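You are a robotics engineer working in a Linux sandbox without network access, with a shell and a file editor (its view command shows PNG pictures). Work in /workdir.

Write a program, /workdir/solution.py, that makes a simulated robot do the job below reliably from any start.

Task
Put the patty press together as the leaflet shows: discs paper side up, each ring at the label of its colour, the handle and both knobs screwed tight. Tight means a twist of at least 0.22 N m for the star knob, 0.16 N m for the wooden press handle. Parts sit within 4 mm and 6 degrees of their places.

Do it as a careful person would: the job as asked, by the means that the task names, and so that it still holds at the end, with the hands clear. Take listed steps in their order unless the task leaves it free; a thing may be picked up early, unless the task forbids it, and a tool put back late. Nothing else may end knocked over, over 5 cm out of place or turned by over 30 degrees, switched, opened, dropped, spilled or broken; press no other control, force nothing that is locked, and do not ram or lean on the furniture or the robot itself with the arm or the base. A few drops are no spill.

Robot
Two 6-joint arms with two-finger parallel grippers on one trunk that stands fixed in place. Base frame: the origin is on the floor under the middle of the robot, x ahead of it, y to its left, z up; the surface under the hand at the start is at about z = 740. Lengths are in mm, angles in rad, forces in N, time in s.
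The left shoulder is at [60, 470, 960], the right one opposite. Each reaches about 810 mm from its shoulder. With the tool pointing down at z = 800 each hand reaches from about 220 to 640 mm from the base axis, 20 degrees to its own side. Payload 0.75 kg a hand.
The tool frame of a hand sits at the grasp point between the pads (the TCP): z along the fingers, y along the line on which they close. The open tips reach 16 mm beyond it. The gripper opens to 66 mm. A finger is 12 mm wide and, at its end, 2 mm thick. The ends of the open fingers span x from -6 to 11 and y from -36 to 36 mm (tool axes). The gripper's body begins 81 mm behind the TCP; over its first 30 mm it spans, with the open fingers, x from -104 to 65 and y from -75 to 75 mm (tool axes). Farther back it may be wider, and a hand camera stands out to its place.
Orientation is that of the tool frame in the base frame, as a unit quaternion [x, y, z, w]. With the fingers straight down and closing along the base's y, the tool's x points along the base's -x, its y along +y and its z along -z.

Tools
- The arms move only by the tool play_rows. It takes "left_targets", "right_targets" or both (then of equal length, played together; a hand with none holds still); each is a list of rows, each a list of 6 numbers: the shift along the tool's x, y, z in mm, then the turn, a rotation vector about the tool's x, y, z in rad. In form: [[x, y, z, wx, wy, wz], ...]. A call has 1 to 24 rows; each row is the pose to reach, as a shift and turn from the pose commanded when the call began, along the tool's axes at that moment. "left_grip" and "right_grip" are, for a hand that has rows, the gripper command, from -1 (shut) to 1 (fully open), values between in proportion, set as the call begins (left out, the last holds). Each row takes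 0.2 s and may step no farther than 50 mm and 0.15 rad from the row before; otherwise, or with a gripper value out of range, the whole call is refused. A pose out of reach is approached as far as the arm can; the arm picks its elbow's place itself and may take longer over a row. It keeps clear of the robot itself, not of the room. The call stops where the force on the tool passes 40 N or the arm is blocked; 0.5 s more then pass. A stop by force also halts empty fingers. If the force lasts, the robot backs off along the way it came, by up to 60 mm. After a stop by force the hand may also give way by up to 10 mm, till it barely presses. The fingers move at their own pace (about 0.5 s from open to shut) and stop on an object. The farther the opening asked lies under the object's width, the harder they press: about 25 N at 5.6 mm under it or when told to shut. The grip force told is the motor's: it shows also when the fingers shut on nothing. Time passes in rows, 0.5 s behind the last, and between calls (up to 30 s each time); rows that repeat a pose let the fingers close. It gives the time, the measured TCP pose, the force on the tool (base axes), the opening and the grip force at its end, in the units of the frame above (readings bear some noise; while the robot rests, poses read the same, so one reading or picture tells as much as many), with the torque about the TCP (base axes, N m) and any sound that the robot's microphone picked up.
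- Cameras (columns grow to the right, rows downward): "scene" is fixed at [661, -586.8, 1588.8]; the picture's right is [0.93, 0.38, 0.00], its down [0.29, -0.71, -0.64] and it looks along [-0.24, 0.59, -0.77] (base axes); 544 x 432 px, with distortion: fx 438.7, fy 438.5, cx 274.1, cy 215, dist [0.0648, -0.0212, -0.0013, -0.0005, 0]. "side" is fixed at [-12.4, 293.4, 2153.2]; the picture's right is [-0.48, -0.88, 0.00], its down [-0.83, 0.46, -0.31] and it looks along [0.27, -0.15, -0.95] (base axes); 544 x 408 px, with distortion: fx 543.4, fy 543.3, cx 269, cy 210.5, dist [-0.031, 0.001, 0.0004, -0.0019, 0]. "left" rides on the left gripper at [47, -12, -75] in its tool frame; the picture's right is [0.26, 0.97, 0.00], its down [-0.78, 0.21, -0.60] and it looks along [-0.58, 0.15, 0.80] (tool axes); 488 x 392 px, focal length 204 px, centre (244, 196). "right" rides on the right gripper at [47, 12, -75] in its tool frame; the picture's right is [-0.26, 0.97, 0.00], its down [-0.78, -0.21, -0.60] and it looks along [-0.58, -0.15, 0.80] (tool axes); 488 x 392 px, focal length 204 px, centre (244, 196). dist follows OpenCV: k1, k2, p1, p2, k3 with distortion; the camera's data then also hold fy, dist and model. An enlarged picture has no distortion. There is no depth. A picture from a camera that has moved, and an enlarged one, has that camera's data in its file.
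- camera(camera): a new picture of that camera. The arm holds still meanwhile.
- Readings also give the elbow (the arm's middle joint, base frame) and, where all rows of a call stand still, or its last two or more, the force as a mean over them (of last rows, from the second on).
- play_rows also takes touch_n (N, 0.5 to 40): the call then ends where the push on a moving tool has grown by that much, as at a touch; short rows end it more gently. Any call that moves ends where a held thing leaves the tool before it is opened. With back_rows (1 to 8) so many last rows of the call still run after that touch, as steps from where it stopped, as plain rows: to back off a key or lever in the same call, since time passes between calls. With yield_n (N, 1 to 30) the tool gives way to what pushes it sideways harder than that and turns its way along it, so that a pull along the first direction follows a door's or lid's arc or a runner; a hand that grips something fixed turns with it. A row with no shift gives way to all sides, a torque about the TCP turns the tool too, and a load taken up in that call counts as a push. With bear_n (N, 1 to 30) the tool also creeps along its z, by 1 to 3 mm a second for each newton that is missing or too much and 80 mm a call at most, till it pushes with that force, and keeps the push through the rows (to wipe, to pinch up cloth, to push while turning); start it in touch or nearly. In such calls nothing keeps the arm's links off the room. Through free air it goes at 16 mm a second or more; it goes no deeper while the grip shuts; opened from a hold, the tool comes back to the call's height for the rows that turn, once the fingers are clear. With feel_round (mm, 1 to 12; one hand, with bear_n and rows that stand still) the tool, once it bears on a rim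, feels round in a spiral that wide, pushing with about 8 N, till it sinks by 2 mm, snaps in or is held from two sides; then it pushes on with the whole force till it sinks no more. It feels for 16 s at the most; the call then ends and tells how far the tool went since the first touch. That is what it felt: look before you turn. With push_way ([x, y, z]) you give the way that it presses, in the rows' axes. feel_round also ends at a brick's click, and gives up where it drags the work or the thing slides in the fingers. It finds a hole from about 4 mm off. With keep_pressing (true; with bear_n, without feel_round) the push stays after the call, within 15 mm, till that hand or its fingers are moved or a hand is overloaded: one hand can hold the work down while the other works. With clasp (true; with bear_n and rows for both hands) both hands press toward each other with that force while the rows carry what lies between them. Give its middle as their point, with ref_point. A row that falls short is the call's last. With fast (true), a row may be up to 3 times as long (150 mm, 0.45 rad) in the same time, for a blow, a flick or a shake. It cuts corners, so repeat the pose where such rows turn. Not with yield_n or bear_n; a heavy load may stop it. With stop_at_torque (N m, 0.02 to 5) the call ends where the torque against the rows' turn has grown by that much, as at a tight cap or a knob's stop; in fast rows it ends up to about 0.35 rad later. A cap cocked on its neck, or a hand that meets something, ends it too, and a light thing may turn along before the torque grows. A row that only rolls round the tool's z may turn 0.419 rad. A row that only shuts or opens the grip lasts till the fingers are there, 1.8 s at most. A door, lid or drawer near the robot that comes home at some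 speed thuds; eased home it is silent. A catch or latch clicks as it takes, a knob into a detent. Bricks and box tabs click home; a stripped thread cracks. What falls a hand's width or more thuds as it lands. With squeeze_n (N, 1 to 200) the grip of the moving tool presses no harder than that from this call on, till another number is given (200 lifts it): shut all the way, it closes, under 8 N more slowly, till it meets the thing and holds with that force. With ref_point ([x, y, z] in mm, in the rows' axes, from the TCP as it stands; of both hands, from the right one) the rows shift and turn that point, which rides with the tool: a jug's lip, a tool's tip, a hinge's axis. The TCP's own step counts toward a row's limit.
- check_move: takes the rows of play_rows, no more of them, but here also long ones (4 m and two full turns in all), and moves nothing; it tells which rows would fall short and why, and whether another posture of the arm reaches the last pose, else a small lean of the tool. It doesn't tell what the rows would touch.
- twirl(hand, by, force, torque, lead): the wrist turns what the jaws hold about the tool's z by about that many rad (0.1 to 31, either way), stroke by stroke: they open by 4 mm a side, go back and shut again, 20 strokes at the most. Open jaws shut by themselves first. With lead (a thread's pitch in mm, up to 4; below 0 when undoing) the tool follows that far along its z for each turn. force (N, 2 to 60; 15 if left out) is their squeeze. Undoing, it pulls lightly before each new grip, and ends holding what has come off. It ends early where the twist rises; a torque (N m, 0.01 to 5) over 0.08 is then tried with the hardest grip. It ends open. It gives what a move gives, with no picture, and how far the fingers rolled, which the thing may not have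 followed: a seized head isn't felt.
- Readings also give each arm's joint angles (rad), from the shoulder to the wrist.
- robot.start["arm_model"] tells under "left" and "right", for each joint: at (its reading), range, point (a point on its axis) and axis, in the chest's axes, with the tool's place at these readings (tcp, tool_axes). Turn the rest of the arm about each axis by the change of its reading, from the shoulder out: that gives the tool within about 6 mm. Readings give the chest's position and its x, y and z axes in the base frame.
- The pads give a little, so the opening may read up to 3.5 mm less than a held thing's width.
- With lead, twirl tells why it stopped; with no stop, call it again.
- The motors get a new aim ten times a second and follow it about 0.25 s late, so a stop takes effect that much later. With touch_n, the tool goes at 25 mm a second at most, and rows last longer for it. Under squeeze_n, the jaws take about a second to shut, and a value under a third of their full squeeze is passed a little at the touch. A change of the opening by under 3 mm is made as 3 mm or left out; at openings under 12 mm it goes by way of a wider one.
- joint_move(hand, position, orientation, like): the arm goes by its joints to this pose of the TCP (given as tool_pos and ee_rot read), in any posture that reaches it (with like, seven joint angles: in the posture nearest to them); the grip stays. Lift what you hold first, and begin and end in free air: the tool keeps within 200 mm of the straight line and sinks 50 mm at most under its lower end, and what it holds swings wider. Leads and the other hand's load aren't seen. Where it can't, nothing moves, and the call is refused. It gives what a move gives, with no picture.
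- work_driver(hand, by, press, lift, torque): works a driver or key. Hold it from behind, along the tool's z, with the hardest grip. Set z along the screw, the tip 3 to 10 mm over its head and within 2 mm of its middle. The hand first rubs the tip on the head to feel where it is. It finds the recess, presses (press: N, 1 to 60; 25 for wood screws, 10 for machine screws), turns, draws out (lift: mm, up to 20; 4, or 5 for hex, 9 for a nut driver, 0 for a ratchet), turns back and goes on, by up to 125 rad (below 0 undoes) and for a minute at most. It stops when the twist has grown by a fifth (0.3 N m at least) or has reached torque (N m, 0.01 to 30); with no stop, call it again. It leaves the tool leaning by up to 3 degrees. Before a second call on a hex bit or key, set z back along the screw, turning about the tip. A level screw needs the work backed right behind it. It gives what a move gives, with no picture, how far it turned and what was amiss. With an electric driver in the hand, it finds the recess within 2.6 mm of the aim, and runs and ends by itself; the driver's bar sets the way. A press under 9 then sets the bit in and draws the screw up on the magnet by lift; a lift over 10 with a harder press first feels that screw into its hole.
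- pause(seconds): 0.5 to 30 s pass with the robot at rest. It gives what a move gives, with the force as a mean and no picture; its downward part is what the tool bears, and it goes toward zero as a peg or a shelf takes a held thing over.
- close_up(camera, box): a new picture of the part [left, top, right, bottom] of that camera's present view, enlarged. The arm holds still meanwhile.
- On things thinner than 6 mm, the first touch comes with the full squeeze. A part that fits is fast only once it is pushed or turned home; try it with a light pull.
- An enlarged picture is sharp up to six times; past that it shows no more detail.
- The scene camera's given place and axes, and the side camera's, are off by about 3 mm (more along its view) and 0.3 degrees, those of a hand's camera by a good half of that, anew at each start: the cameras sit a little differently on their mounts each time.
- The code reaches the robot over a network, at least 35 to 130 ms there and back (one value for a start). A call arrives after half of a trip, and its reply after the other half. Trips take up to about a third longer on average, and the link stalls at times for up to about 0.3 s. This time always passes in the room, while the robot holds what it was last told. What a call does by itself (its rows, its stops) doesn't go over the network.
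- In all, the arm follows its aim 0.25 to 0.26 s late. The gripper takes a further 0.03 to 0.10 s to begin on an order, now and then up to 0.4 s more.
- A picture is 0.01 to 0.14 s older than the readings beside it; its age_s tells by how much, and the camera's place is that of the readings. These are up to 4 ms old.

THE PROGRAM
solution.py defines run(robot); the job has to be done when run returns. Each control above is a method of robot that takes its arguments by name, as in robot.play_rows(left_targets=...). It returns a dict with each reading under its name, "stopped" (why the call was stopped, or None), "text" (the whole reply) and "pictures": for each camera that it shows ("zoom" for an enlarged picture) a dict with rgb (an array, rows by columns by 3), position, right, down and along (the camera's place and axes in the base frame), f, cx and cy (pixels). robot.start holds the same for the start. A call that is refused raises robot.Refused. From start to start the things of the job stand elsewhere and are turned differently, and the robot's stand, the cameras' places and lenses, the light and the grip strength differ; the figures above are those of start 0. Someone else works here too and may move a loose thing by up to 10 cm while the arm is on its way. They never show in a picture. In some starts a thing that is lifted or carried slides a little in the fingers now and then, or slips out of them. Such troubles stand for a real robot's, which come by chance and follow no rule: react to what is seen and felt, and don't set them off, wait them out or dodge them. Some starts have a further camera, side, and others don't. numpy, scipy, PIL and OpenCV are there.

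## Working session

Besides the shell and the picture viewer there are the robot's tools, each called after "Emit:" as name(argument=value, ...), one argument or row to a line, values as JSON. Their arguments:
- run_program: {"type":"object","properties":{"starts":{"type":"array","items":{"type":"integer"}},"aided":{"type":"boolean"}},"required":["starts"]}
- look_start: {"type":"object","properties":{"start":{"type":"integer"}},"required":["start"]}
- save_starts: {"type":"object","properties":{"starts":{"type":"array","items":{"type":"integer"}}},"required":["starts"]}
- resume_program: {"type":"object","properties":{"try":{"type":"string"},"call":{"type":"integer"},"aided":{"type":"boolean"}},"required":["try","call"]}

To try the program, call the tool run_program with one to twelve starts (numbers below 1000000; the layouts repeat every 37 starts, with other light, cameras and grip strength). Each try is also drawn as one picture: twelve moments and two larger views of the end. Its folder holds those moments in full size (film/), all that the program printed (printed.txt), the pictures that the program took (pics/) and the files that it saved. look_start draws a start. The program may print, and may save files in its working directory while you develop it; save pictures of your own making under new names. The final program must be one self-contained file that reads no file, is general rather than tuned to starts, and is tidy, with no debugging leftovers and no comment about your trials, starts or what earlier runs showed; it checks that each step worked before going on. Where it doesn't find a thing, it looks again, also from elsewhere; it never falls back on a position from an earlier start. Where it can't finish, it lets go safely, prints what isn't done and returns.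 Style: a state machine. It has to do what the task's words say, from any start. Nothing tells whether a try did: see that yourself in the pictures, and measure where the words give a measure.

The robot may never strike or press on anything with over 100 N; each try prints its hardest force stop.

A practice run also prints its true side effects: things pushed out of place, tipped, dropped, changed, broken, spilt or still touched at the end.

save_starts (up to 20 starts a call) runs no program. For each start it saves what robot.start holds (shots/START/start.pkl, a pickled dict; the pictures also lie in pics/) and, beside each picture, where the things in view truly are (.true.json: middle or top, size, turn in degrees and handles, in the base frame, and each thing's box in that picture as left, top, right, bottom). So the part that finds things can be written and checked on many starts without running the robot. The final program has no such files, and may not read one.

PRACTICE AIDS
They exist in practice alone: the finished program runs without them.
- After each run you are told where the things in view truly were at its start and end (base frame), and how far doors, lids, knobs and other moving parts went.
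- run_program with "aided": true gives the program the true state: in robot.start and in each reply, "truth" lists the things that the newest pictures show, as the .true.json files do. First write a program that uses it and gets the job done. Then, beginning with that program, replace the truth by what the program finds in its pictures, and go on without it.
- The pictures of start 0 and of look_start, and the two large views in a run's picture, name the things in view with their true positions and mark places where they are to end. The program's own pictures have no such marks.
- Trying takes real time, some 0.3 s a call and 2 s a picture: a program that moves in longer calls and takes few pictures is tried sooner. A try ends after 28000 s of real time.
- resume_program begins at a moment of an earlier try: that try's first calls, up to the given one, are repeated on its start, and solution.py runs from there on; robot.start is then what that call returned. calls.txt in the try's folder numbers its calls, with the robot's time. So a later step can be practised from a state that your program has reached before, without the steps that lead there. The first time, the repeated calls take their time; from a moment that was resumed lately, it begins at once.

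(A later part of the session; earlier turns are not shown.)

View /workdir/tmp/m.png

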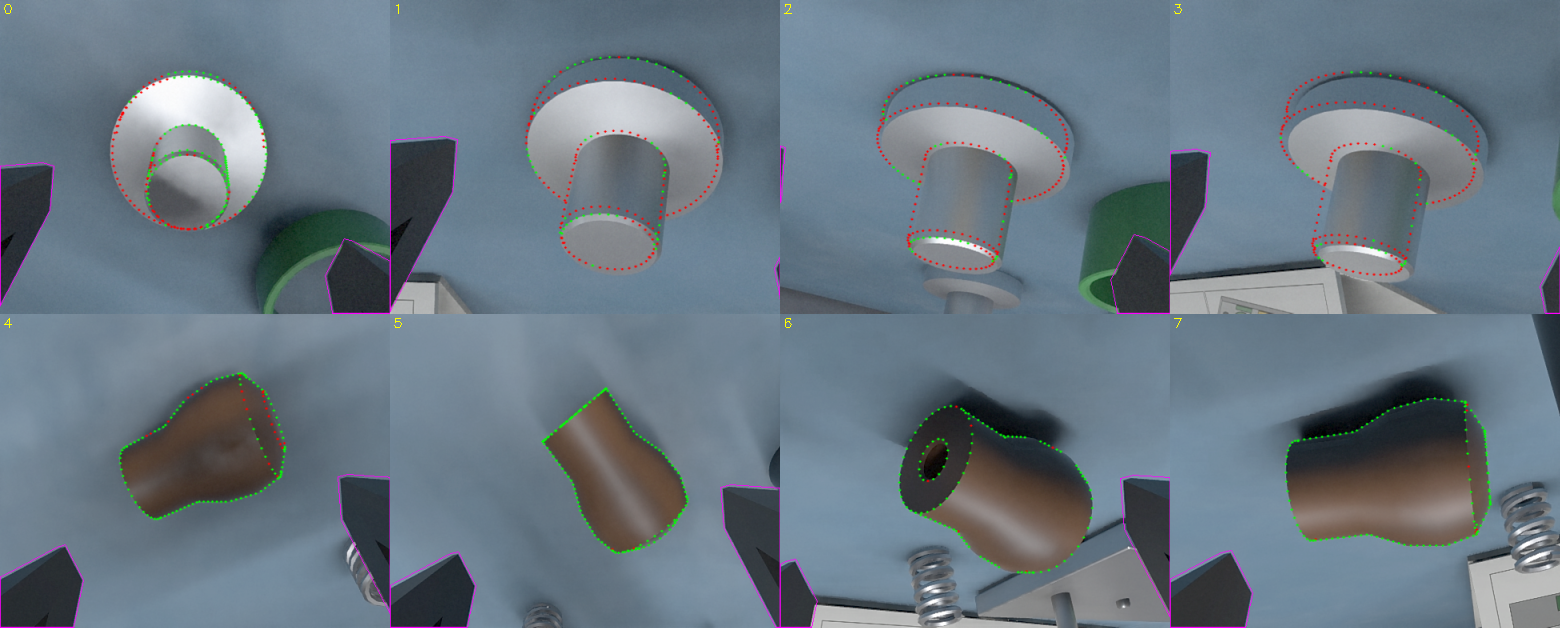

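```bash
cd /workdir; ls; wc -l src/*.py exp/*.py; cat mkexp py; cat src/a_geom.py src/b_shapes.py
```

```text
dev.py
exp
mkexp
pics
py
runs
shots
solution.py
src
start0
tmp
tools_montage.py
  109 src/a_geom.py
   98 src/b_shapes.py
  164 src/c_fit.py
  106 src/d_parts.py
   56 src/e_kin.py
  214 src/f_hand.py
   35 exp/calib.py
   21 exp/e3.py
   21 exp/e4.py
   42 exp/e5.py
   12 exp/e6.py
   20 exp/e7.py
   16 exp/e8.py
   13 exp/e9.py
   43 exp/lib0.py
   60 exp/lib1.py
   56 exp/lib2.py
   31 exp/lib3.py
    5 exp/show.py
   31 exp/t1.py
   16 exp/t10.py
   56 exp/t11.py
   32 exp/t12.py
    7 exp/t13.py
    6 exp/t14.py
   15 exp/t15.py
    7 exp/t16.py
   10 exp/t17.py
    8 exp/t18.py
   54 exp/t19.py
   12 exp/t2.py
   32 exp/t20.py
   13 exp/t3.py
    8 exp/t4.py
   37 exp/t5.py
   22 exp/t6.py
   41 exp/t7.py
    9 exp/t8.py
   21 exp/t9.py
   24 exp/v0.py
 1583 total
#!/bin/bash
cd /workdir; cat src/[a-f]_*.py exp/lib2.py "$@" > solution.py
#!/bin/bash
PYTHONPATH=/workdir:/workdir/exp:$PYTHONPATH exec python3 "$@"
import math

import cv2
import numpy as np
from scipy.optimize import linear_sum_assignment
from scipy.spatial.transform import Rotation

# ---------------------------------------------------------------------------
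# Poses: 4 x 4 matrices, in mm
# ---------------------------------------------------------------------------

EX, EY, UP = np.eye(3)
DEG = math.pi / 180
norm = np.linalg.norm


def unit(v):
    return v / np.maximum(norm(v, axis=-1, keepdims=True), 1e-12)


def rot(vector):
    return cv2.Rodrigues(np.asarray(vector, float))[0]


def rotvec(R):
    return Rotation.from_matrix(R).as_rotvec()


def pose(position=(0, 0, 0), R=None):
    T = np.eye(4)
    T[:3, 3] = position
    if R is not None:
        T[:3, :3] = R
    return T


def inv(T):
    return pose(-T[:3, :3].T @ T[:3, 3], T[:3, :3].T)


def apply(T, points):
    return np.asarray(points, float) @ T[:3, :3].T + T[:3, 3]


def shifted(T, shift):
    return pose(T[:3, 3] + shift, T[:3, :3])


def turned(T, vector, pivot):
    R = rot(vector)
    return pose(pivot + R @ (T[:3, 3] - pivot), R @ T[:3, :3])


def change(A, B):
    """The shift and the turn, as six numbers, that take pose A to pose B."""
    return np.r_[B[:3, 3] - A[:3, 3], rotvec(B[:3, :3] @ A[:3, :3].T)]


def changed(T, step):
    return pose(T[:3, 3] + step[:3], rot(step[3:]) @ T[:3, :3])


def between(A, B, share):
    return changed(A, share * change(A, B))


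def apart(A, B):
    """Distance and angle between two poses."""
    return norm(change(A, B).reshape(2, 3), axis=1)


def lever(arm):
    """Maps a small shift and turn of a body at one point to those at a point that lies at arm from it."""
    M = np.eye(6)
    M[:3, 3:] = np.cross(arm, np.eye(3))
    return M


def scatter(side, height, tilt, yaw):
    """A covariance of shift and turn from its standard deviations."""
    return np.diag(np.square([side, side, height, tilt, tilt, yaw]))


def swing(a, b):
    """The smallest turn that takes direction a to direction b."""
    axis = np.cross(a, b)
    return unit(axis) * math.atan2(norm(axis), a @ b)


def wrap(angle):
    return (angle + math.pi) % (2 * math.pi) - math.pi


def heading(v):
    return math.atan2(v[1], v[0])


def level(angle):
    return np.array([math.cos(angle), math.sin(angle), 0.0])


def upright(position, yaw=0.0):
    return pose(position, rot(yaw * UP))


def pointing(yaw, lean=0.0):
    """Tool axes with the camera looking toward yaw and the fingers leaning out that way."""
    return rot(yaw * UP) @ rot(-lean * EY) @ np.diag([-1.0, 1.0, -1.0])


# ---------------------------------------------------------------------------
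# Shapes: solids that hide things, and edges that pictures show
# ---------------------------------------------------------------------------

class Shape:
    def __init__(self):
        self.tubes, self.boxes, self.flanks, self.rows = [], [], [], []

    def edge(self, points, tangents, across, tint=None, weight=1.0):
        """Edge points; tint is the change of colour that is expected along `across`."""
        points = np.asarray(points, float)
        parts = [points, tangents, across, (0, 0, 0) if tint is None else tint]
        self.rows.append(np.hstack([np.broadcast_to(p, points.shape) for p in parts]
                                   + [np.full((len(points), 1), weight)]))
        return self

    def line(self, a, b, across, spacing=3.0, **how):
        a, b = np.array(a, float), np.array(b, float)
        count = max(2, int(norm(b - a) / spacing))
        share = (np.arange(count)[:, None] + 1) / (count + 1)
        return self.edge(a + share * (b - a), unit(b - a), across, **how)

    def rectangle(self, x0, x1, y0, y1, z, **how):
        self.line((x0, y0, z), (x1, y0, z), -EY, **how).line((x0, y1, z), (x1, y1, z), EY, **how)
        return self.line((x0, y0, z), (x0, y1, z), -EX, **how).line((x1, y0, z), (x1, y1, z), EX, **how)

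    def circle(self, radius, z, x=0.0, count=72, **how):
        angle = np.arange(count) * 2 * math.pi / count
        out = np.stack([np.cos(angle), np.sin(angle), 0 * angle], 1)
        return self.edge(radius * out + (x, 0, z), np.cross(UP, out), out, **how)

    def flank(self, r0, z0, r1, z1, x=0.0, spacing=2.0, tint=(0, 0, 0), weight=1.0):
        """The outline of a cone or cylinder, which depends on where it is seen from."""
        count = max(1, int(math.hypot(z1 - z0, r1 - r0) / spacing))
        for share in (np.arange(count) + 0.5) / count:
            self.flanks.append((x, r0 + share * (r1 - r0), z0 + share * (z1 - z0),
                                (r1 - r0) / (z1 - z0), *tint, weight))
        return self

    def tube(self, inner, outer, z0, z1, x=0.0):
        self.tubes.append((x, inner, outer, z0, z1))
        return self

    def box(self, low, high):
        self.boxes.append((np.array(low, float), np.array(high, float)))
        return self

    def edges(self, eye):
        """Rows of point, tangent, across, tint and weight, as seen from eye."""
        rows = list(self.rows)
        if self.flanks:
            flanks = np.array(self.flanks)
            x, radius, z, slope = flanks.T[:4]
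            middle = np.stack([x, 0 * x, z], 1)
            sight = eye - middle
            cosine = (radius + slope * sight[:, 2]) / np.maximum(norm(sight[:, :2], axis=1), 1e-6)
            for sign in (1, -1):
                angle = np.arctan2(sight[:, 1], sight[:, 0]) + sign * np.arccos(np.clip(cosine, -1, 1))
                out = np.stack([np.cos(angle), np.sin(angle), 0 * angle], 1)
                rows.append(np.hstack([middle + radius[:, None] * out, unit(slope[:, None] * out + UP),
                                       out, flanks[:, 4:]])[np.abs(cosine) < 0.95])
        return np.vstack(rows)

    def hides(self, points, eye, margin=-0.3):
        """Which points lie behind the shape, grown by margin (all in its own frame)."""
        ray = eye - points
        ray = np.where(np.abs(ray) < 1e-9, 1e-9, ray)
        hidden = np.zeros(len(points), bool)
        for low, high in self.boxes:
            a, b = (low - margin - points) / ray, (high + margin - points) / ray
            hidden |= np.minimum(np.maximum(a, b).min(1), 1) > np.maximum(np.minimum(a, b).max(1), 0)
        square = (ray[:, :2] ** 2).sum(1)
        for x, inner, outer, z0, z1 in self.tubes:
            off = points[:, :2] - (x, 0)
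            nearest = -(off * ray[:, :2]).sum(1) / square
            miss = (off ** 2).sum(1) - nearest ** 2 * square
            half = np.sqrt(np.maximum((outer + margin) ** 2 - miss, 0) / square)
            bore = np.sqrt(np.maximum(max(inner - margin, 0) ** 2 * (inner > 0) - miss, 0) / square)
            a, b = (z0 - margin - points[:, 2]) / ray[:, 2], (z1 + margin - points[:, 2]) / ray[:, 2]
            enter = np.maximum(np.maximum(np.minimum(a, b), nearest - half), 0)
            leave = np.minimum(np.minimum(np.maximum(a, b), nearest + half), 1)
            hidden |= (leave > enter) & ((enter < nearest - bore) | (leave > nearest + bore))
        return hidden

    def distance(self, points):
        """How far points (in its own frame) are from the shape, its bores taken as filled."""
        best = np.full(points.shape[:-1], np.inf)
        for low, high in self.boxes:
            out = np.maximum(low - points, points - high)
            best = np.minimum(best, norm(np.maximum(out, 0), axis=-1) + np.minimum(out.max(-1), 0))
        for x, _, outer, z0, z1 in self.tubes:
            side = np.hypot(points[..., 0] - x, points[..., 1]) - outer
            end = np.maximum(z0 - points[..., 2], points[..., 2] - z1)
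            best = np.minimum(best, np.hypot(np.maximum(side, 0), np.maximum(end, 0))
                              + np.minimum(np.maximum(side, end), 0))
        return best
```

```bash
cd /workdir; cat src/c_fit.py src/d_parts.py
```

```text
# ---------------------------------------------------------------------------
# Fitting a shape to pictures
# ---------------------------------------------------------------------------

class Picture:
    """A picture without distortion; `place` is its camera's pose in the frame that fits are made in."""

    def __init__(self, data, place=None):
        self.f, self.middle = float(data["f"]), np.array([data["cx"], data["cy"]], float) - 0.5
        self.rgb = np.ascontiguousarray(data["rgb"])
        u, _, v = np.linalg.svd(np.stack([data["right"], data["down"], data["along"]], 1))
        self.told = pose(data["position"], u @ v)
        self.place = self.told if place is None else place
        if data.get("dist") is not None:
            matrix = np.array([[self.f, 0, self.middle[0]], [0, data["fy"], self.middle[1]], [0, 0, 1]])
            even = matrix.copy()
            even[1, 1] = self.f
            self.rgb = cv2.undistort(self.rgb, matrix, np.array(data["dist"], float), None, even)
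        self.size = np.array(self.rgb.shape[1::-1])
        self.smooth = cv2.GaussianBlur(self.rgb.astype(np.float32), (0, 0), 0.7)
        self.covered = np.zeros(self.rgb.shape[:2], np.uint8)

    def project(self, points):
        local = apply(inv(self.place), points)
        return self.middle + self.f * local[..., :2] / np.maximum(local[..., 2:], 1e-3)

    def rays(self, pixels):
        flat = (np.asarray(pixels, float) - self.middle) / self.f
        return np.concatenate([flat, np.ones_like(flat[..., :1])], -1) @ self.place[:3, :3].T

    def shows(self, pixels, border=3):
        inside = ((pixels >= border) & (pixels <= self.size - 1 - border)).all(-1)
        spot = np.clip(np.round(pixels), 0, self.size - 1).astype(int)
        return inside & (self.covered[spot[..., 1], spot[..., 0]] == 0)

    def sample(self, pixels, image=None):
        pixels = np.clip(pixels, -1e4, 1e4).astype(np.float32)
        return cv2.remap(self.smooth if image is None else image, pixels[..., 0], pixels[..., 1],
                         cv2.INTER_LINEAR, borderMode=cv2.BORDER_REPLICATE)


class Outline:
    """The edge points of a shape that one picture can show, with their directions in the picture."""

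    def __init__(self, picture, shape, T, others=()):
        eye = picture.place[:3, 3]
        own_eye = apply(inv(T), eye)
        rows = shape.edges(own_eye)
        points = apply(T, rows[:, :3])
        keep = picture.shows(picture.project(points)) & ((points - eye) @ picture.place[:3, 2] > 15)
        keep &= ~shape.hides(rows[:, :3], own_eye)
        for other, place, margin in others:
            back = inv(place)
            keep &= ~other.hides(apply(back, points), apply(back, eye), margin)
        rows, points = rows[keep], points[keep]
        self.picture, self.local, self.tint, self.weight = picture, rows[:, :3], rows[:, 9:12], rows[:, 12]
        self.pixels = picture.project(points)
        self.along = unit(picture.project(points + 0.1 * rows[:, 3:6] @ T[:3, :3].T) - self.pixels)
        normal = self.along[:, ::-1] * (1, -1)
        outward = picture.project(points + 0.1 * rows[:, 6:9] @ T[:3, :3].T) - self.pixels
        self.normal = normal * np.where((normal * outward).sum(1) < 0, -1, 1)[:, None]

    def contrast(self, rise):
        """How well changes of colour per pixel, a row for each point, suit its edge."""
        size = norm(rise, axis=-1)
        tinted = np.abs(self.tint).sum(1) > 0
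        wanted = np.einsum("nsc,nc->ns", rise, self.tint)
        return size, np.where(tinted[:, None], np.clip(3 * wanted, 0, size), size)

    def candidates(self, reach, most=4):
        """Offsets along the normals at which the picture has edges, and the edges' worth."""
        steps = np.arange(-reach - 1.5, reach + 1.6, 0.5)
        spots = self.pixels[:, None] + steps[:, None] * self.normal[:, None]
        profile = sum(self.picture.sample(spots + k * self.along[:, None]) for k in (-1.5, -0.5, 0.5, 1.5)) / 4
        size, suits = self.contrast(profile[:, 2:] - profile[:, :-2])
        before, here, after = size[:, :-2], size[:, 1:-1], size[:, 2:]
        peak = (here >= before) & (here > after) & self.picture.shows(spots[:, 2:-2], 1)
        worth = np.where(peak, np.maximum(suits[:, 1:-1] - 1.5, 0), 0)
        worth = worth / (worth + 6) * (0.25 + 0.75 * here / np.maximum(here, cv2.dilate(here, np.ones((1, 13))) + 1e-6))
        offset = steps[2:-2] + 0.25 * (before - after) / np.minimum(before - 2 * here + after, -1e-6)
        best = np.argsort(-worth * np.exp(-(steps[2:-2] / (1.5 * reach)) ** 2), axis=1)[:, :most]
        return np.take_along_axis(offset, best, 1), np.take_along_axis(worth, best, 1)

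    def slopes(self, T):
        """Change of each point's offset per shift and turn of the shape."""
        points = apply(T, self.local)
        axes = self.picture.place[:3, :3]
        local = (points - self.picture.place[:3, 3]) @ axes
        depth = local[:, 2:]
        grad = np.hstack([self.normal, -(self.normal * local[:, :2]).sum(1, keepdims=True) / depth])
        grad = (self.picture.f * grad / depth) @ axes.T
        return np.hstack([grad, np.cross(points - T[:3, 3], grad)])


class Fit:
    """A pose, the covariance of its shift and turn, and how well the pictures bear it out."""

    def __init__(self, T, spread, support=0.0, count=0.0):
        self.T, self.spread, self.support, self.count = T, spread, support, count

    def doubt(self, point):
        """How far the fit may be off sideways at a point, in mm."""
        way = lever(point - self.T[:3, 3])[:2]
        return math.sqrt(np.trace(way @ self.spread @ way.T))


def refine(pictures, shape, prior, start=None, others=(), reach=6.0):
    """Moves the shape from start (else from the prior fit) till its edges lie on the pictures' edges."""
    stiffness = np.linalg.inv(prior.spread)
    T = prior.T if start is None else start
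    widest = min(p.f for p in pictures)
    for wide in [w for w in (reach, reach / 2, reach / 4) if w > 2.5] + [2.5, 2.0]:
        outlines = [o for o in (Outline(p, shape, T, others) for p in pictures) if len(o.local)]
        if sum(len(o.local) for o in outlines) < 8:
            return Fit(prior.T, prior.spread)
        scales = [(o.picture.f / widest if wide > 2.5 else 1.0) for o in outlines]
        found = [o.candidates(round(2 * wide * s) / 2) for o, s in zip(outlines, scales)]
        for blur in (0.6, 0.45, 0.35, 0.3):
            normal, pull = stiffness.copy(), -stiffness @ change(prior.T, T)
            support = total = 0.0
            for outline, scale, (offset, worth) in zip(outlines, scales, found):
                moved = ((outline.picture.project(apply(T, outline.local)) - outline.pixels) * outline.normal).sum(1)
                miss = offset - moved[:, None]
                width = blur * wide * scale
                belief = worth * np.exp(-0.5 * (miss / width) ** 2)
                share = belief / (belief.sum(1, keepdims=True) + 0.15) * outline.weight[:, None]
                slopes = outline.slopes(T)
                noise = 4 * width ** 2
                normal += (slopes * share.sum(1)[:, None]).T @ slopes / noise
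                pull += slopes.T @ (share * miss).sum(1) / noise
                support += ((belief.max(1) > 0.08) * outline.weight).sum()
                total += outline.weight.sum()
            T = changed(T, np.linalg.solve(normal, pull))
    return Fit(T, np.linalg.inv(normal), support / total, support)


def sweep(picture, shape, starts, reach, others=(), most=3):
    """Slides each start's outline over the picture and returns the best placed poses."""
    rises = [cv2.Sobel(picture.smooth, cv2.CV_32F, *d, scale=0.125) for d in ((1, 0), (0, 1))]
    stride = max(1.5, reach / 14)
    rises = [cv2.GaussianBlur(r, (0, 0), stride / 2) * (0.5 + stride / 2) for r in rises]
    steps = np.arange(-reach, reach + 0.1, stride)
    shifts = np.stack(np.meshgrid(steps, steps), -1).reshape(-1, 2)
    found = []
    for T in starts:
        outline = Outline(picture, shape, T, others)
        if len(outline.local) < 8:
            continue
        every = slice(None, None, len(outline.local) // 160 + 1)
        outline.tint, weight, normal = outline.tint[every], outline.weight[every], outline.normal[every]
        spots = outline.pixels[every, None] + shifts
        across = sum(picture.sample(spots, r) * normal[:, None, k, None] for k, r in enumerate(rises))
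        suits = outline.contrast(across)[1]
        worth = np.where(picture.shows(spots, 1), suits / (suits + 8), 0.15)
        score = (weight @ worth / weight.sum()).reshape(len(steps), -1)
        score = (score * (score >= cv2.dilate(score, np.ones((5, 5))))).ravel()
        middle = outline.pixels.mean(0)
        for k in np.argsort(-score)[:most]:
            turn = swing(*unit(picture.rays([middle, middle + shifts[k]])))
            found.append((score[k], turned(T, turn, picture.place[:3, 3])))
    found.sort(key=lambda f: -f[0])
    return [T for _, T in found[:most]]



# ---------------------------------------------------------------------------
# The parts and the gripper
# ---------------------------------------------------------------------------

TABLE = 740.0
PLATE, PIN_X, POST_X, POST_TOP = 14.0, 78.0, 137.0, 100.0
TINTS = {"red": unit(np.array([2.0, -1, -1])), "yellow": unit(np.array([1.0, 0.4, -1.4])),
         "green": unit(np.array([-1.0, 1.4, -0.4]))}
LIGHTER = unit(np.ones(3))


def base_shape(x=159.2, y0=-55.0, y1=39.0, px=POST_X, pr=4.9, ph=100.0, sp=PIN_X, l0=-53.2, l1=-34.8, lw=28.0, pinr=3.6, pinh=4.6):
    """Its origin is on the plate at the middle pin; x runs from the red label to the green one."""
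    shape = Shape().box((-x, y0, -PLATE), (x, y1, 0)).rectangle(-x, x, y0, y1, 0, spacing=4)
    for x, tint in zip((-sp, 0, sp), TINTS.values()):
        shape.rectangle(x - lw, x + lw, l0, l1, 0, tint=-tint, spacing=2.5)
        shape.tube(0, pinr, 0, pinh, x).circle(pinr - 1, pinh, x, 12, weight=0.4).circle(pinr, 0, x, 16, weight=0.4)
    for x in (-px, px):
        shape.tube(0, pr, 0, ph, x).flank(pr, 3, pr, ph - 12, x, spacing=3)
        shape.circle(pr, 0, x, 16, weight=0.5).circle(pr - 1, ph, x, 16, weight=0.5)
    return shape


def disc_shape(R=25.0, H=9.0, paper=23.26, ch=1.3):
    return (Shape().tube(0, R, 0, H - ch).tube(0, R - ch, 0, H)
            .circle(paper, H).circle(R, H - ch).circle(R, 0).flank(R, 0, R, H - ch))


def ring_shape(R=29.5, H=26.0, r=26.0, m=27.0, ch=1.0):
    return (Shape().tube(r, R, ch, H - ch).tube(m, R, 0, H).flank(R, 0, R, H)
            .circle(R, H).circle(R, 0).circle(m, H).circle(r, H - ch).circle(r, ch))


def follower_shape(R=25.0, h=7.0, r=12.0, H=36.0, top=11.0, ch=1.0, foot=1.0, h2=8.0):
    return (Shape().tube(0, R, foot, h).tube(0, r, 0, H - ch).flank(r, h2, r, H - ch)
            .circle(R, h).circle(R, foot).circle(r, h2, count=36).circle(top, H, count=36).circle(r, H - ch, count=36))


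def sleeve_shape(R=11.0, H=46.0, top=10.65, m=6.67, r=5.67, ch=1.1):
    return (Shape().tube(r, R, 0, H - ch).flank(R, 0, R, H).circle(R, 0, count=36)
            .circle(top, H, count=36).circle(m, H, count=36).circle(r, H - ch, count=36))


def spring_shape(R=9.2, H=29.0, r=6.6, F=9.0):
    return (Shape().tube(r, F, 0, H - 1).flank(F, 1, F, H - 1, weight=0.6)
            .circle(R, H - 0.5, count=36).circle(r, H - 0.5, count=36).circle(F, 1, count=36, weight=0.6))


def knob_shape(R=17.6, a=1.4, top=14.8, ta=1.2, H=24.0, h1=20.8, h0=9.0, hub=8.0):
    """A lobe lies on its x axis."""
    shape = Shape().tube(0, R - a, h0, h1).tube(0, top - ta, h0, H).tube(0, hub, 0, h0)
    angle = np.arange(72)[:, None] * 5 * DEG
    out = np.hstack([np.cos(angle), np.sin(angle), 0 * angle])
    for mean, wave, z in ((top, ta, H), (R, a, h1), (R, a, h0)):
        radius = mean + wave * np.cos(6 * angle)
        shape.edge(radius * out + z * UP, unit(radius * np.cross(UP, out) - 6 * wave * np.sin(6 * angle) * out), out)
    return shape


def handle_shape(r0=13.2, r1=13.2, z1=16.4, r2=17.2, z2=26.4, r3=18.2, z3=36.6, r4=16.3, z4=44.7, r5=9.0, z5=49.0):
    """Its origin is at the narrow end, where the thread is."""
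    profile = [(r0, 0), (r1, z1), (r2, z2), (r3, z3), (r4, z4), (r5, z5)]
    shape = Shape().circle(r0, 0, count=36).circle(r4, z4, count=36).circle(r5, z5, count=24)
    for low, high in zip(profile, profile[1:]):
        shape.flank(*low, *high, spacing=1.5)
        radii, heights = np.linspace(low, high, 4).T
        for k in range(3):
            shape.tube(0, radii[k:k + 2].min(), *heights[k:k + 2])
    return shape


def bar_shape(x=155.0, y=17.0, H=12.0, hx=POST_X, r=6.25, sr=4.0, sh=24.0):
    shape = Shape().box((-x, -y, 0), (x, y, H)).rectangle(-x, x, -y, y, H).rectangle(-x, x, -y, y, 0, weight=0.5)
    shape.circle(r, H, -hx, 36).circle(r, H, hx, 36)
    return shape.tube(0, sr, H, sh).flank(sr, H, sr, sh - 1).circle(sr - 0.5, sh, count=16).circle(sr, H, count=16)


def fingertip_shape(width):
    """The edges by which the fingertips stand out in the hand's own camera."""
    shape = Shape()
    for sign in (1, -1):
        near, far, outer, far_root, near_root = (
            (x, sign * (width / 2 + y), z) for x, y, z in
            ((8.3, -0.07, 15.7), (-1.56, -0.07, 15.7), (8.3, 1.65, 15.7), (-11.9, 2.75, -14), (14.2, 14.8, -14)))
        shape.line(near, far, UP - sign * EY, 0.8, tint=LIGHTER).line(near, outer, UP, 0.6, tint=LIGHTER)
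        shape.line(far, far_root, -EX - sign * EY, 1.5, tint=LIGHTER)
        shape.line(outer, near_root, EX + sign * EY, 1.5, tint=LIGHTER)
    return shape


def finger_hulls(width):
    """Corners of the convex pieces of both fingers, in tool axes."""
    blade = [(8.6, -0.3, 16), (8.6, 2, 16), (-1.9, -0.3, 16), (-1.9, 2, 16),
             (-25.5, 6.2, -55), (21, 6, -50), (21.5, 27, -45), (-21, 27, -45), (-25.5, 27, -55)]
    root = [(x, y, z) for y in (5, 27) for x, z in
            ((20, -43), (26, -44), (30, -48), (31, -54), (26, -60), (26, -80), (-22, -80), (-22, -55))]
    return [(np.array(hull, float) + (0, width / 2, 0)) * (1, sign, 1) for hull in (blade, root) for sign in (1, -1)]


def camera_mount(side):
    sign = 1 if side == "left" else -1
    along = unit(np.array([-0.5763, 0.153 * sign, 0.8027]))
    right = unit(np.cross(along, UP) * np.sign(np.cross(along, UP)[1]))
    return pose((47, -12 * sign, -75), np.stack([right, np.cross(along, right), along], 1))
```

```bash
cd /workdir; cat src/e_kin.py src/f_hand.py
```

```text
# ---------------------------------------------------------------------------
# Arm kinematics
# ---------------------------------------------------------------------------

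class Linkage:
    """A six-joint arm with a spherical wrist. Joint angles are those of a right arm."""

    def __init__(self, start, side):
        model = start["arm_model"][side]
        used = [0, 1, 3, 4, 5, 6]
        points = np.array(model["point"], float) + start["chest position"]
        self.signs = np.array([-1, 1, 1, -1, 1, -1] if side == "left" else [1] * 6)
        self.limits = np.sort(np.array(model["range"])[used] * self.signs[:, None], axis=1)
        self.shoulder, upper = points[1], points[3] - points[1]
        self.upper, self.fore = norm(upper), norm(points[5] - points[3])
        self.hand = norm(np.array(model["tcp"]) + start["chest position"] - points[5])
        self.crook = math.atan2(norm(upper[:2]), upper[2]) - model["at"][1]
        self.used = used

    def angles(self, reading):
        return np.array(reading)[self.used] * self.signs

    def forward(self, q):
        waist = rot(q[0] * UP)
        elbow = self.shoulder + self.upper * waist @ rot((q[1] + self.crook) * EY) @ UP
        R = waist @ rot((q[1] + q[2]) * EY)
        wrist = elbow + self.fore * R[:, 2]
        R = R @ rot(q[3] * UP) @ rot(q[4] * EY) @ rot(q[5] * UP)
        return pose(wrist + self.hand * R[:, 2], R)

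    def wrist(self, T):
        return T[:3, 3] - self.hand * T[:3, 2]

    def slopes(self, q):
        """Shift and turn of the tool per turn of each joint."""
        here = self.forward(q)
        return np.stack([change(here, self.forward(q + step)) for step in 1e-5 * np.eye(6)], 1) / 1e-5

    def inverse(self, T):
        """Joint angles with the elbow up and the wrist bent down; out of reach, the arm is straight."""
        reach = self.wrist(T) - self.shoulder
        span = norm(reach)
        cosine = min(1.0, (span ** 2 - self.upper ** 2 - self.fore ** 2) / (2 * self.upper * self.fore))
        bend = math.acos(cosine)
        lift = (math.atan2(norm(reach[:2]), reach[2]) - self.crook
                - math.atan2(self.fore * math.sin(bend), self.upper + self.fore * cosine))
        waist, elbow = heading(reach), bend + self.crook
        W = (rot(waist * UP) @ rot((lift + elbow) * EY)).T @ T[:3, :3]
        return np.array([waist, lift, elbow, math.atan2(W[1, 2], W[0, 2]),
                         math.acos(np.clip(W[2, 2], -1, 1)), math.atan2(W[2, 1], -W[2, 0])])

    def slack(self, q):
        """How far (rad) a posture is from the joints' ends and from postures that are hard to steer."""
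        return min((q - self.limits[:, 0]).min(), (self.limits[:, 1] - q).min(),
                   (q[2] - self.crook - 0.2) / 2, q[4] - 0.2, 1.9 - abs(q[3]))


# ---------------------------------------------------------------------------
# Calibration: a Kalman filter over both arms' errors and the place of the base
# ---------------------------------------------------------------------------

class Calibration:
    """Each arm has lasting joint offsets, offsets that change with its posture, and an offset of the tool."""

    LASTING = np.array([14, 8, 8, 35, 25, 50]) / 1000
    PASSING = np.array([1.5, 2.5, 2.5, 6, 6, 5]) / 1000
    TOOL = np.array([0.8, 0.8, 0.8, 0.004, 0.004, 0.004])
    FLOOR = scatter(0.12, 0.12, 0.0008, 0.0008)
    ARMS = {"left": slice(0, 18), "right": slice(18, 36)}
    BASE = slice(36, 39)

    def __init__(self):
        arm = np.r_[self.LASTING, self.PASSING, self.TOOL]
        self.x, self.P = np.zeros(39), np.diag(np.r_[arm, arm, 0, 0, 0] ** 2)

    def offsets(self, side):
        lasting, passing, tool = self.x[self.ARMS[side]].reshape(3, 6)
        return lasting + passing, changed(np.eye(4), tool)

    def travel(self, side, angle):
        """Forgets what holds only near a posture, as the joints turn by angle."""
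        keep, renew = np.ones(39), np.zeros(39)
        rows = np.arange(39)[self.ARMS[side]][6:12]
        keep[rows] = math.exp(-angle / 0.8 - 0.01)
        renew[rows] = (1 - keep[rows] ** 2) * self.PASSING ** 2
        self.x, self.P = keep * self.x, self.P * np.outer(keep, keep) + np.diag(renew)

    @property
    def base(self):
        x, y, yaw = self.x[self.BASE]
        return upright((x, y, TABLE + PLATE), yaw)

    def put_base(self, T, side, yaw):
        self.x[self.BASE] = T[0, 3], T[1, 3], heading(T[:, 0])
        self.P[self.BASE], self.P[:, self.BASE] = 0, 0
        self.loosen_base(side, yaw)

    def loosen_base(self, side, yaw):
        self.P[self.BASE, self.BASE] += np.diag(np.square([side, side, yaw]))

    def slopes(self, hand, T, on_base):
        """How the pose at which a hand's camera finds a thing changes with the state."""
        H = np.zeros((6, 39))
        joints = hand.link.slopes(hand.q + self.offsets(hand.side)[0])
        tool = np.kron(np.eye(2), hand.T[:3, :3])
        H[:, self.ARMS[hand.side]] = -lever(T[:3, 3] - hand.T[:3, 3]) @ np.hstack([joints, joints, tool])
        if on_base:
            H[:, self.BASE] = lever(T[:3, 3] - self.base[:3, 3])[:, [0, 1, 5]]
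        return H

    def expect(self, hand, T, own, on_base=False):
        """Where the camera should find a thing at T whose own pose has the covariance own."""
        H = self.slopes(hand, T, on_base)
        return Fit(T, H @ self.P @ H.T + own + self.FLOOR)

    def learn(self, hand, prior, fit, on_base=False):
        """Takes in a fit that was made from an expected pose; returns the thing's pose in the room."""
        seen = inv(hand.T) @ fit.T
        gain = self.P @ self.slopes(hand, prior.T, on_base).T @ np.linalg.inv(prior.spread)
        self.x = self.x + gain @ change(prior.T, fit.T)
        kept = np.linalg.inv(np.linalg.inv(prior.spread) + np.linalg.inv(
            np.linalg.inv(np.linalg.inv(fit.spread) - np.linalg.inv(prior.spread) * 0.999) + self.FLOOR))
        self.P = self.P - gain @ (prior.spread - kept) @ gain.T
        return hand.T @ seen


# ---------------------------------------------------------------------------
# A hand with its camera
# ---------------------------------------------------------------------------

OPEN = 66.0


class Hand:
    """Moves by joint angles, ahead of the goal by what friction holds each joint back."""

    LAG = np.array([[-3.2, 3.2], [-21, 6], [-8, 10], [-3.5, 3], [-7, 3], [-2, 5]]) / 1000
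    NOISE, ENCODER = np.array([0.15, 0.15, 0.15, 0.002, 0.002, 0.002]), 0.0005

    def __init__(self, robot, side, calibration):
        self.robot, self.side, self.calibration = robot, side, calibration
        self.link = Linkage(robot.start, side)
        self.mount = camera_mount(side)
        self.q = self.link.angles(robot.start[side + "_joint angles"])
        self.take(robot.start)
        self.command, self.goal, self.lag = self.q.copy(), self.q.copy(), np.zeros(6)

    def take(self, reply):
        read = pose(reply[self.side + "_tool_pos"], Rotation.from_quat(reply[self.side + "_ee_rot"]).as_matrix())
        before, q = self.q, self.link.angles(reply[self.side + "_joint angles"])
        slopes = self.link.slopes(q) / self.NOISE[:, None]
        miss = change(self.link.forward(q), read) / self.NOISE
        self.q = q + np.linalg.solve(slopes.T @ slopes + np.eye(6) / self.ENCODER ** 2, slopes.T @ miss)
        self.calibration.travel(self.side, norm(self.q - before))
        self.width, self.squeeze = reply[self.side + "_gripper_width"], reply[self.side + "_grasp_force"]
        self.force, self.torque = (np.array(reply[self.side + key]) for key in ("_ft_force", "_wrist_torque"))
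        self.reply, self.stopped = reply, reply.get("stopped")
        if self.stopped:
            self.command, self.goal, self.lag = self.q.copy(), self.q.copy(), np.zeros(6)

    def pose_at(self, q):
        offsets, tool = self.calibration.offsets(self.side)
        return self.link.forward(q + offsets) @ tool

    def angles_for(self, T):
        offsets, tool = self.calibration.offsets(self.side)
        return self.link.inverse(T @ inv(tool)) - offsets

    @property
    def T(self):
        """The true pose of the tool, as far as it is known."""
        return self.pose_at(self.q)

    def send(self, commands, width=None, **options):
        """Plays commanded joint angles as rows; False if the call was stopped."""
        if width is not None:
            options[self.side + "_grip"] = float(np.clip(2 * width / OPEN - 1, -1, 1))
        for first in range(0, len(commands), 24):
            back = inv(self.link.forward(self.command))
            rows = [change(np.eye(4), back @ self.link.forward(q)).tolist() for q in commands[first:first + 24]]
            reply = self.robot.play_rows(**{self.side + "_targets": rows}, **options)
            self.command = commands[first:first + 24][-1]
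            self.take(reply)
            if self.stopped:
                return False
        return True

    def follow(self, postures, **options):
        commands = []
        for q in postures:
            step = q - self.goal
            self.lag = np.where(step > 3e-4, self.LAG[:, 1], np.where(step < -3e-4, self.LAG[:, 0], self.lag))
            self.goal = q
            commands.append(q + self.lag)
        return self.send(commands + commands[-1:], **options)

    def glide(self, T, step=25.0, **options):
        """Goes along a straight line."""
        start = self.pose_at(self.goal)
        distance, angle = apart(start, T)
        count = max(1, math.ceil(max(distance / step, angle / 0.08)))
        return self.follow([self.angles_for(between(start, T, (k + 1) / count)) for k in range(count)], **options)

    def sweep_to(self, T, **options):
        """Goes by turning each joint evenly."""
        end, count = self.angles_for(T), 1
        while True:
            postures = np.linspace(self.goal, end, count + 1)
            poses = [self.link.forward(q) for q in postures]
            if all(d < 28 and a < 0.09 for d, a in map(apart, poses, poses[1:])):
                return self.follow(postures[1:], **options)
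            count += 1 + count // 4

    def trim(self, point, target, tolerance=0.5, most=6):
        """Brings a point (tool axes) over target with the wrist alone; returns what is still missing.

        The arm ignores very small moves, so each goes by way of a slight roll.
        """
        for attempt in range(most + 1):
            here = apply(self.T, point)
            miss = (target - here)[:2]
            if norm(miss) < tolerance or attempt == most:
                return norm(miss)
            slopes = (lever(here - self.T[:3, 3]) @ self.link.slopes(self.q))[:2, 3:5]
            step = np.r_[0, 0, 0, np.linalg.solve(slopes, 0.85 * miss), 0]
            self.lag, command = self.lag + step, self.command + step
            self.send([command + (0, 0, 0, 0, 0, 0.04), command, command])

    def grip(self, width, **options):
        return self.send([self.command] * 3, width, **options)

    def picture(self, data):
        """A picture of this hand's camera, placed in tool axes and with the fingers masked."""
        picture = Picture(data, self.mount)
        for hull in finger_hulls(self.width):
            corners = np.clip(picture.project(hull), -8000, 8000).astype(np.int32)
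            cv2.fillConvexPoly(picture.covered, cv2.convexHull(corners), 1)
        return picture

    def look(self):
        return self.picture(self.robot.camera(camera=self.side)["pictures"][self.side])

    def look_at(self, points):
        """An enlarged picture round points (tool axes)."""
        local = apply(inv(self.mount), points)
        pixels = (244, 196) + 204.1 * local[:, :2] / np.maximum(local[:, 2:], 10)
        low, high = np.clip(pixels.min(0) - 6, 0, (488, 392)), np.clip(pixels.max(0) + 6, 0, (488, 392))
        half = np.array([244, 196]) * np.clip(((high - low) / (488, 392)).max(), 0.18, 1)
        middle = np.clip((low + high) / 2, half, (488, 392) - half)
        box = [int(v) for v in np.r_[middle - half, middle + half]]
        return self.picture(self.robot.close_up(camera=self.side, box=box)["pictures"]["zoom"])

    def placed(self, pictures):
        """Puts pictures that were taken at this pose into the room."""
        for picture in pictures:
            picture.place = self.T @ self.mount
        return pictures

    def find_mount(self):
        """Measures where the camera sits, from the open fingertips; False if they aren't made out."""
        shape = fingertip_shape(self.width)
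        picture = self.look_at([(x, y, z) for x in (-14, 16) for y in (-48, 48) for z in (0, 16)])
        picture.covered[:] = 0
        prior = Fit(np.eye(4), scatter(1.6, 1.6, 0.003, 0.003))
        fit = max((refine([picture], shape, prior, T, reach=8) for T in sweep(picture, shape, [prior.T], 18)),
                  key=lambda f: f.support, default=prior)
        if fit.support > 0.7:
            self.mount = inv(fit.T) @ self.mount
        return fit.support > 0.7
```

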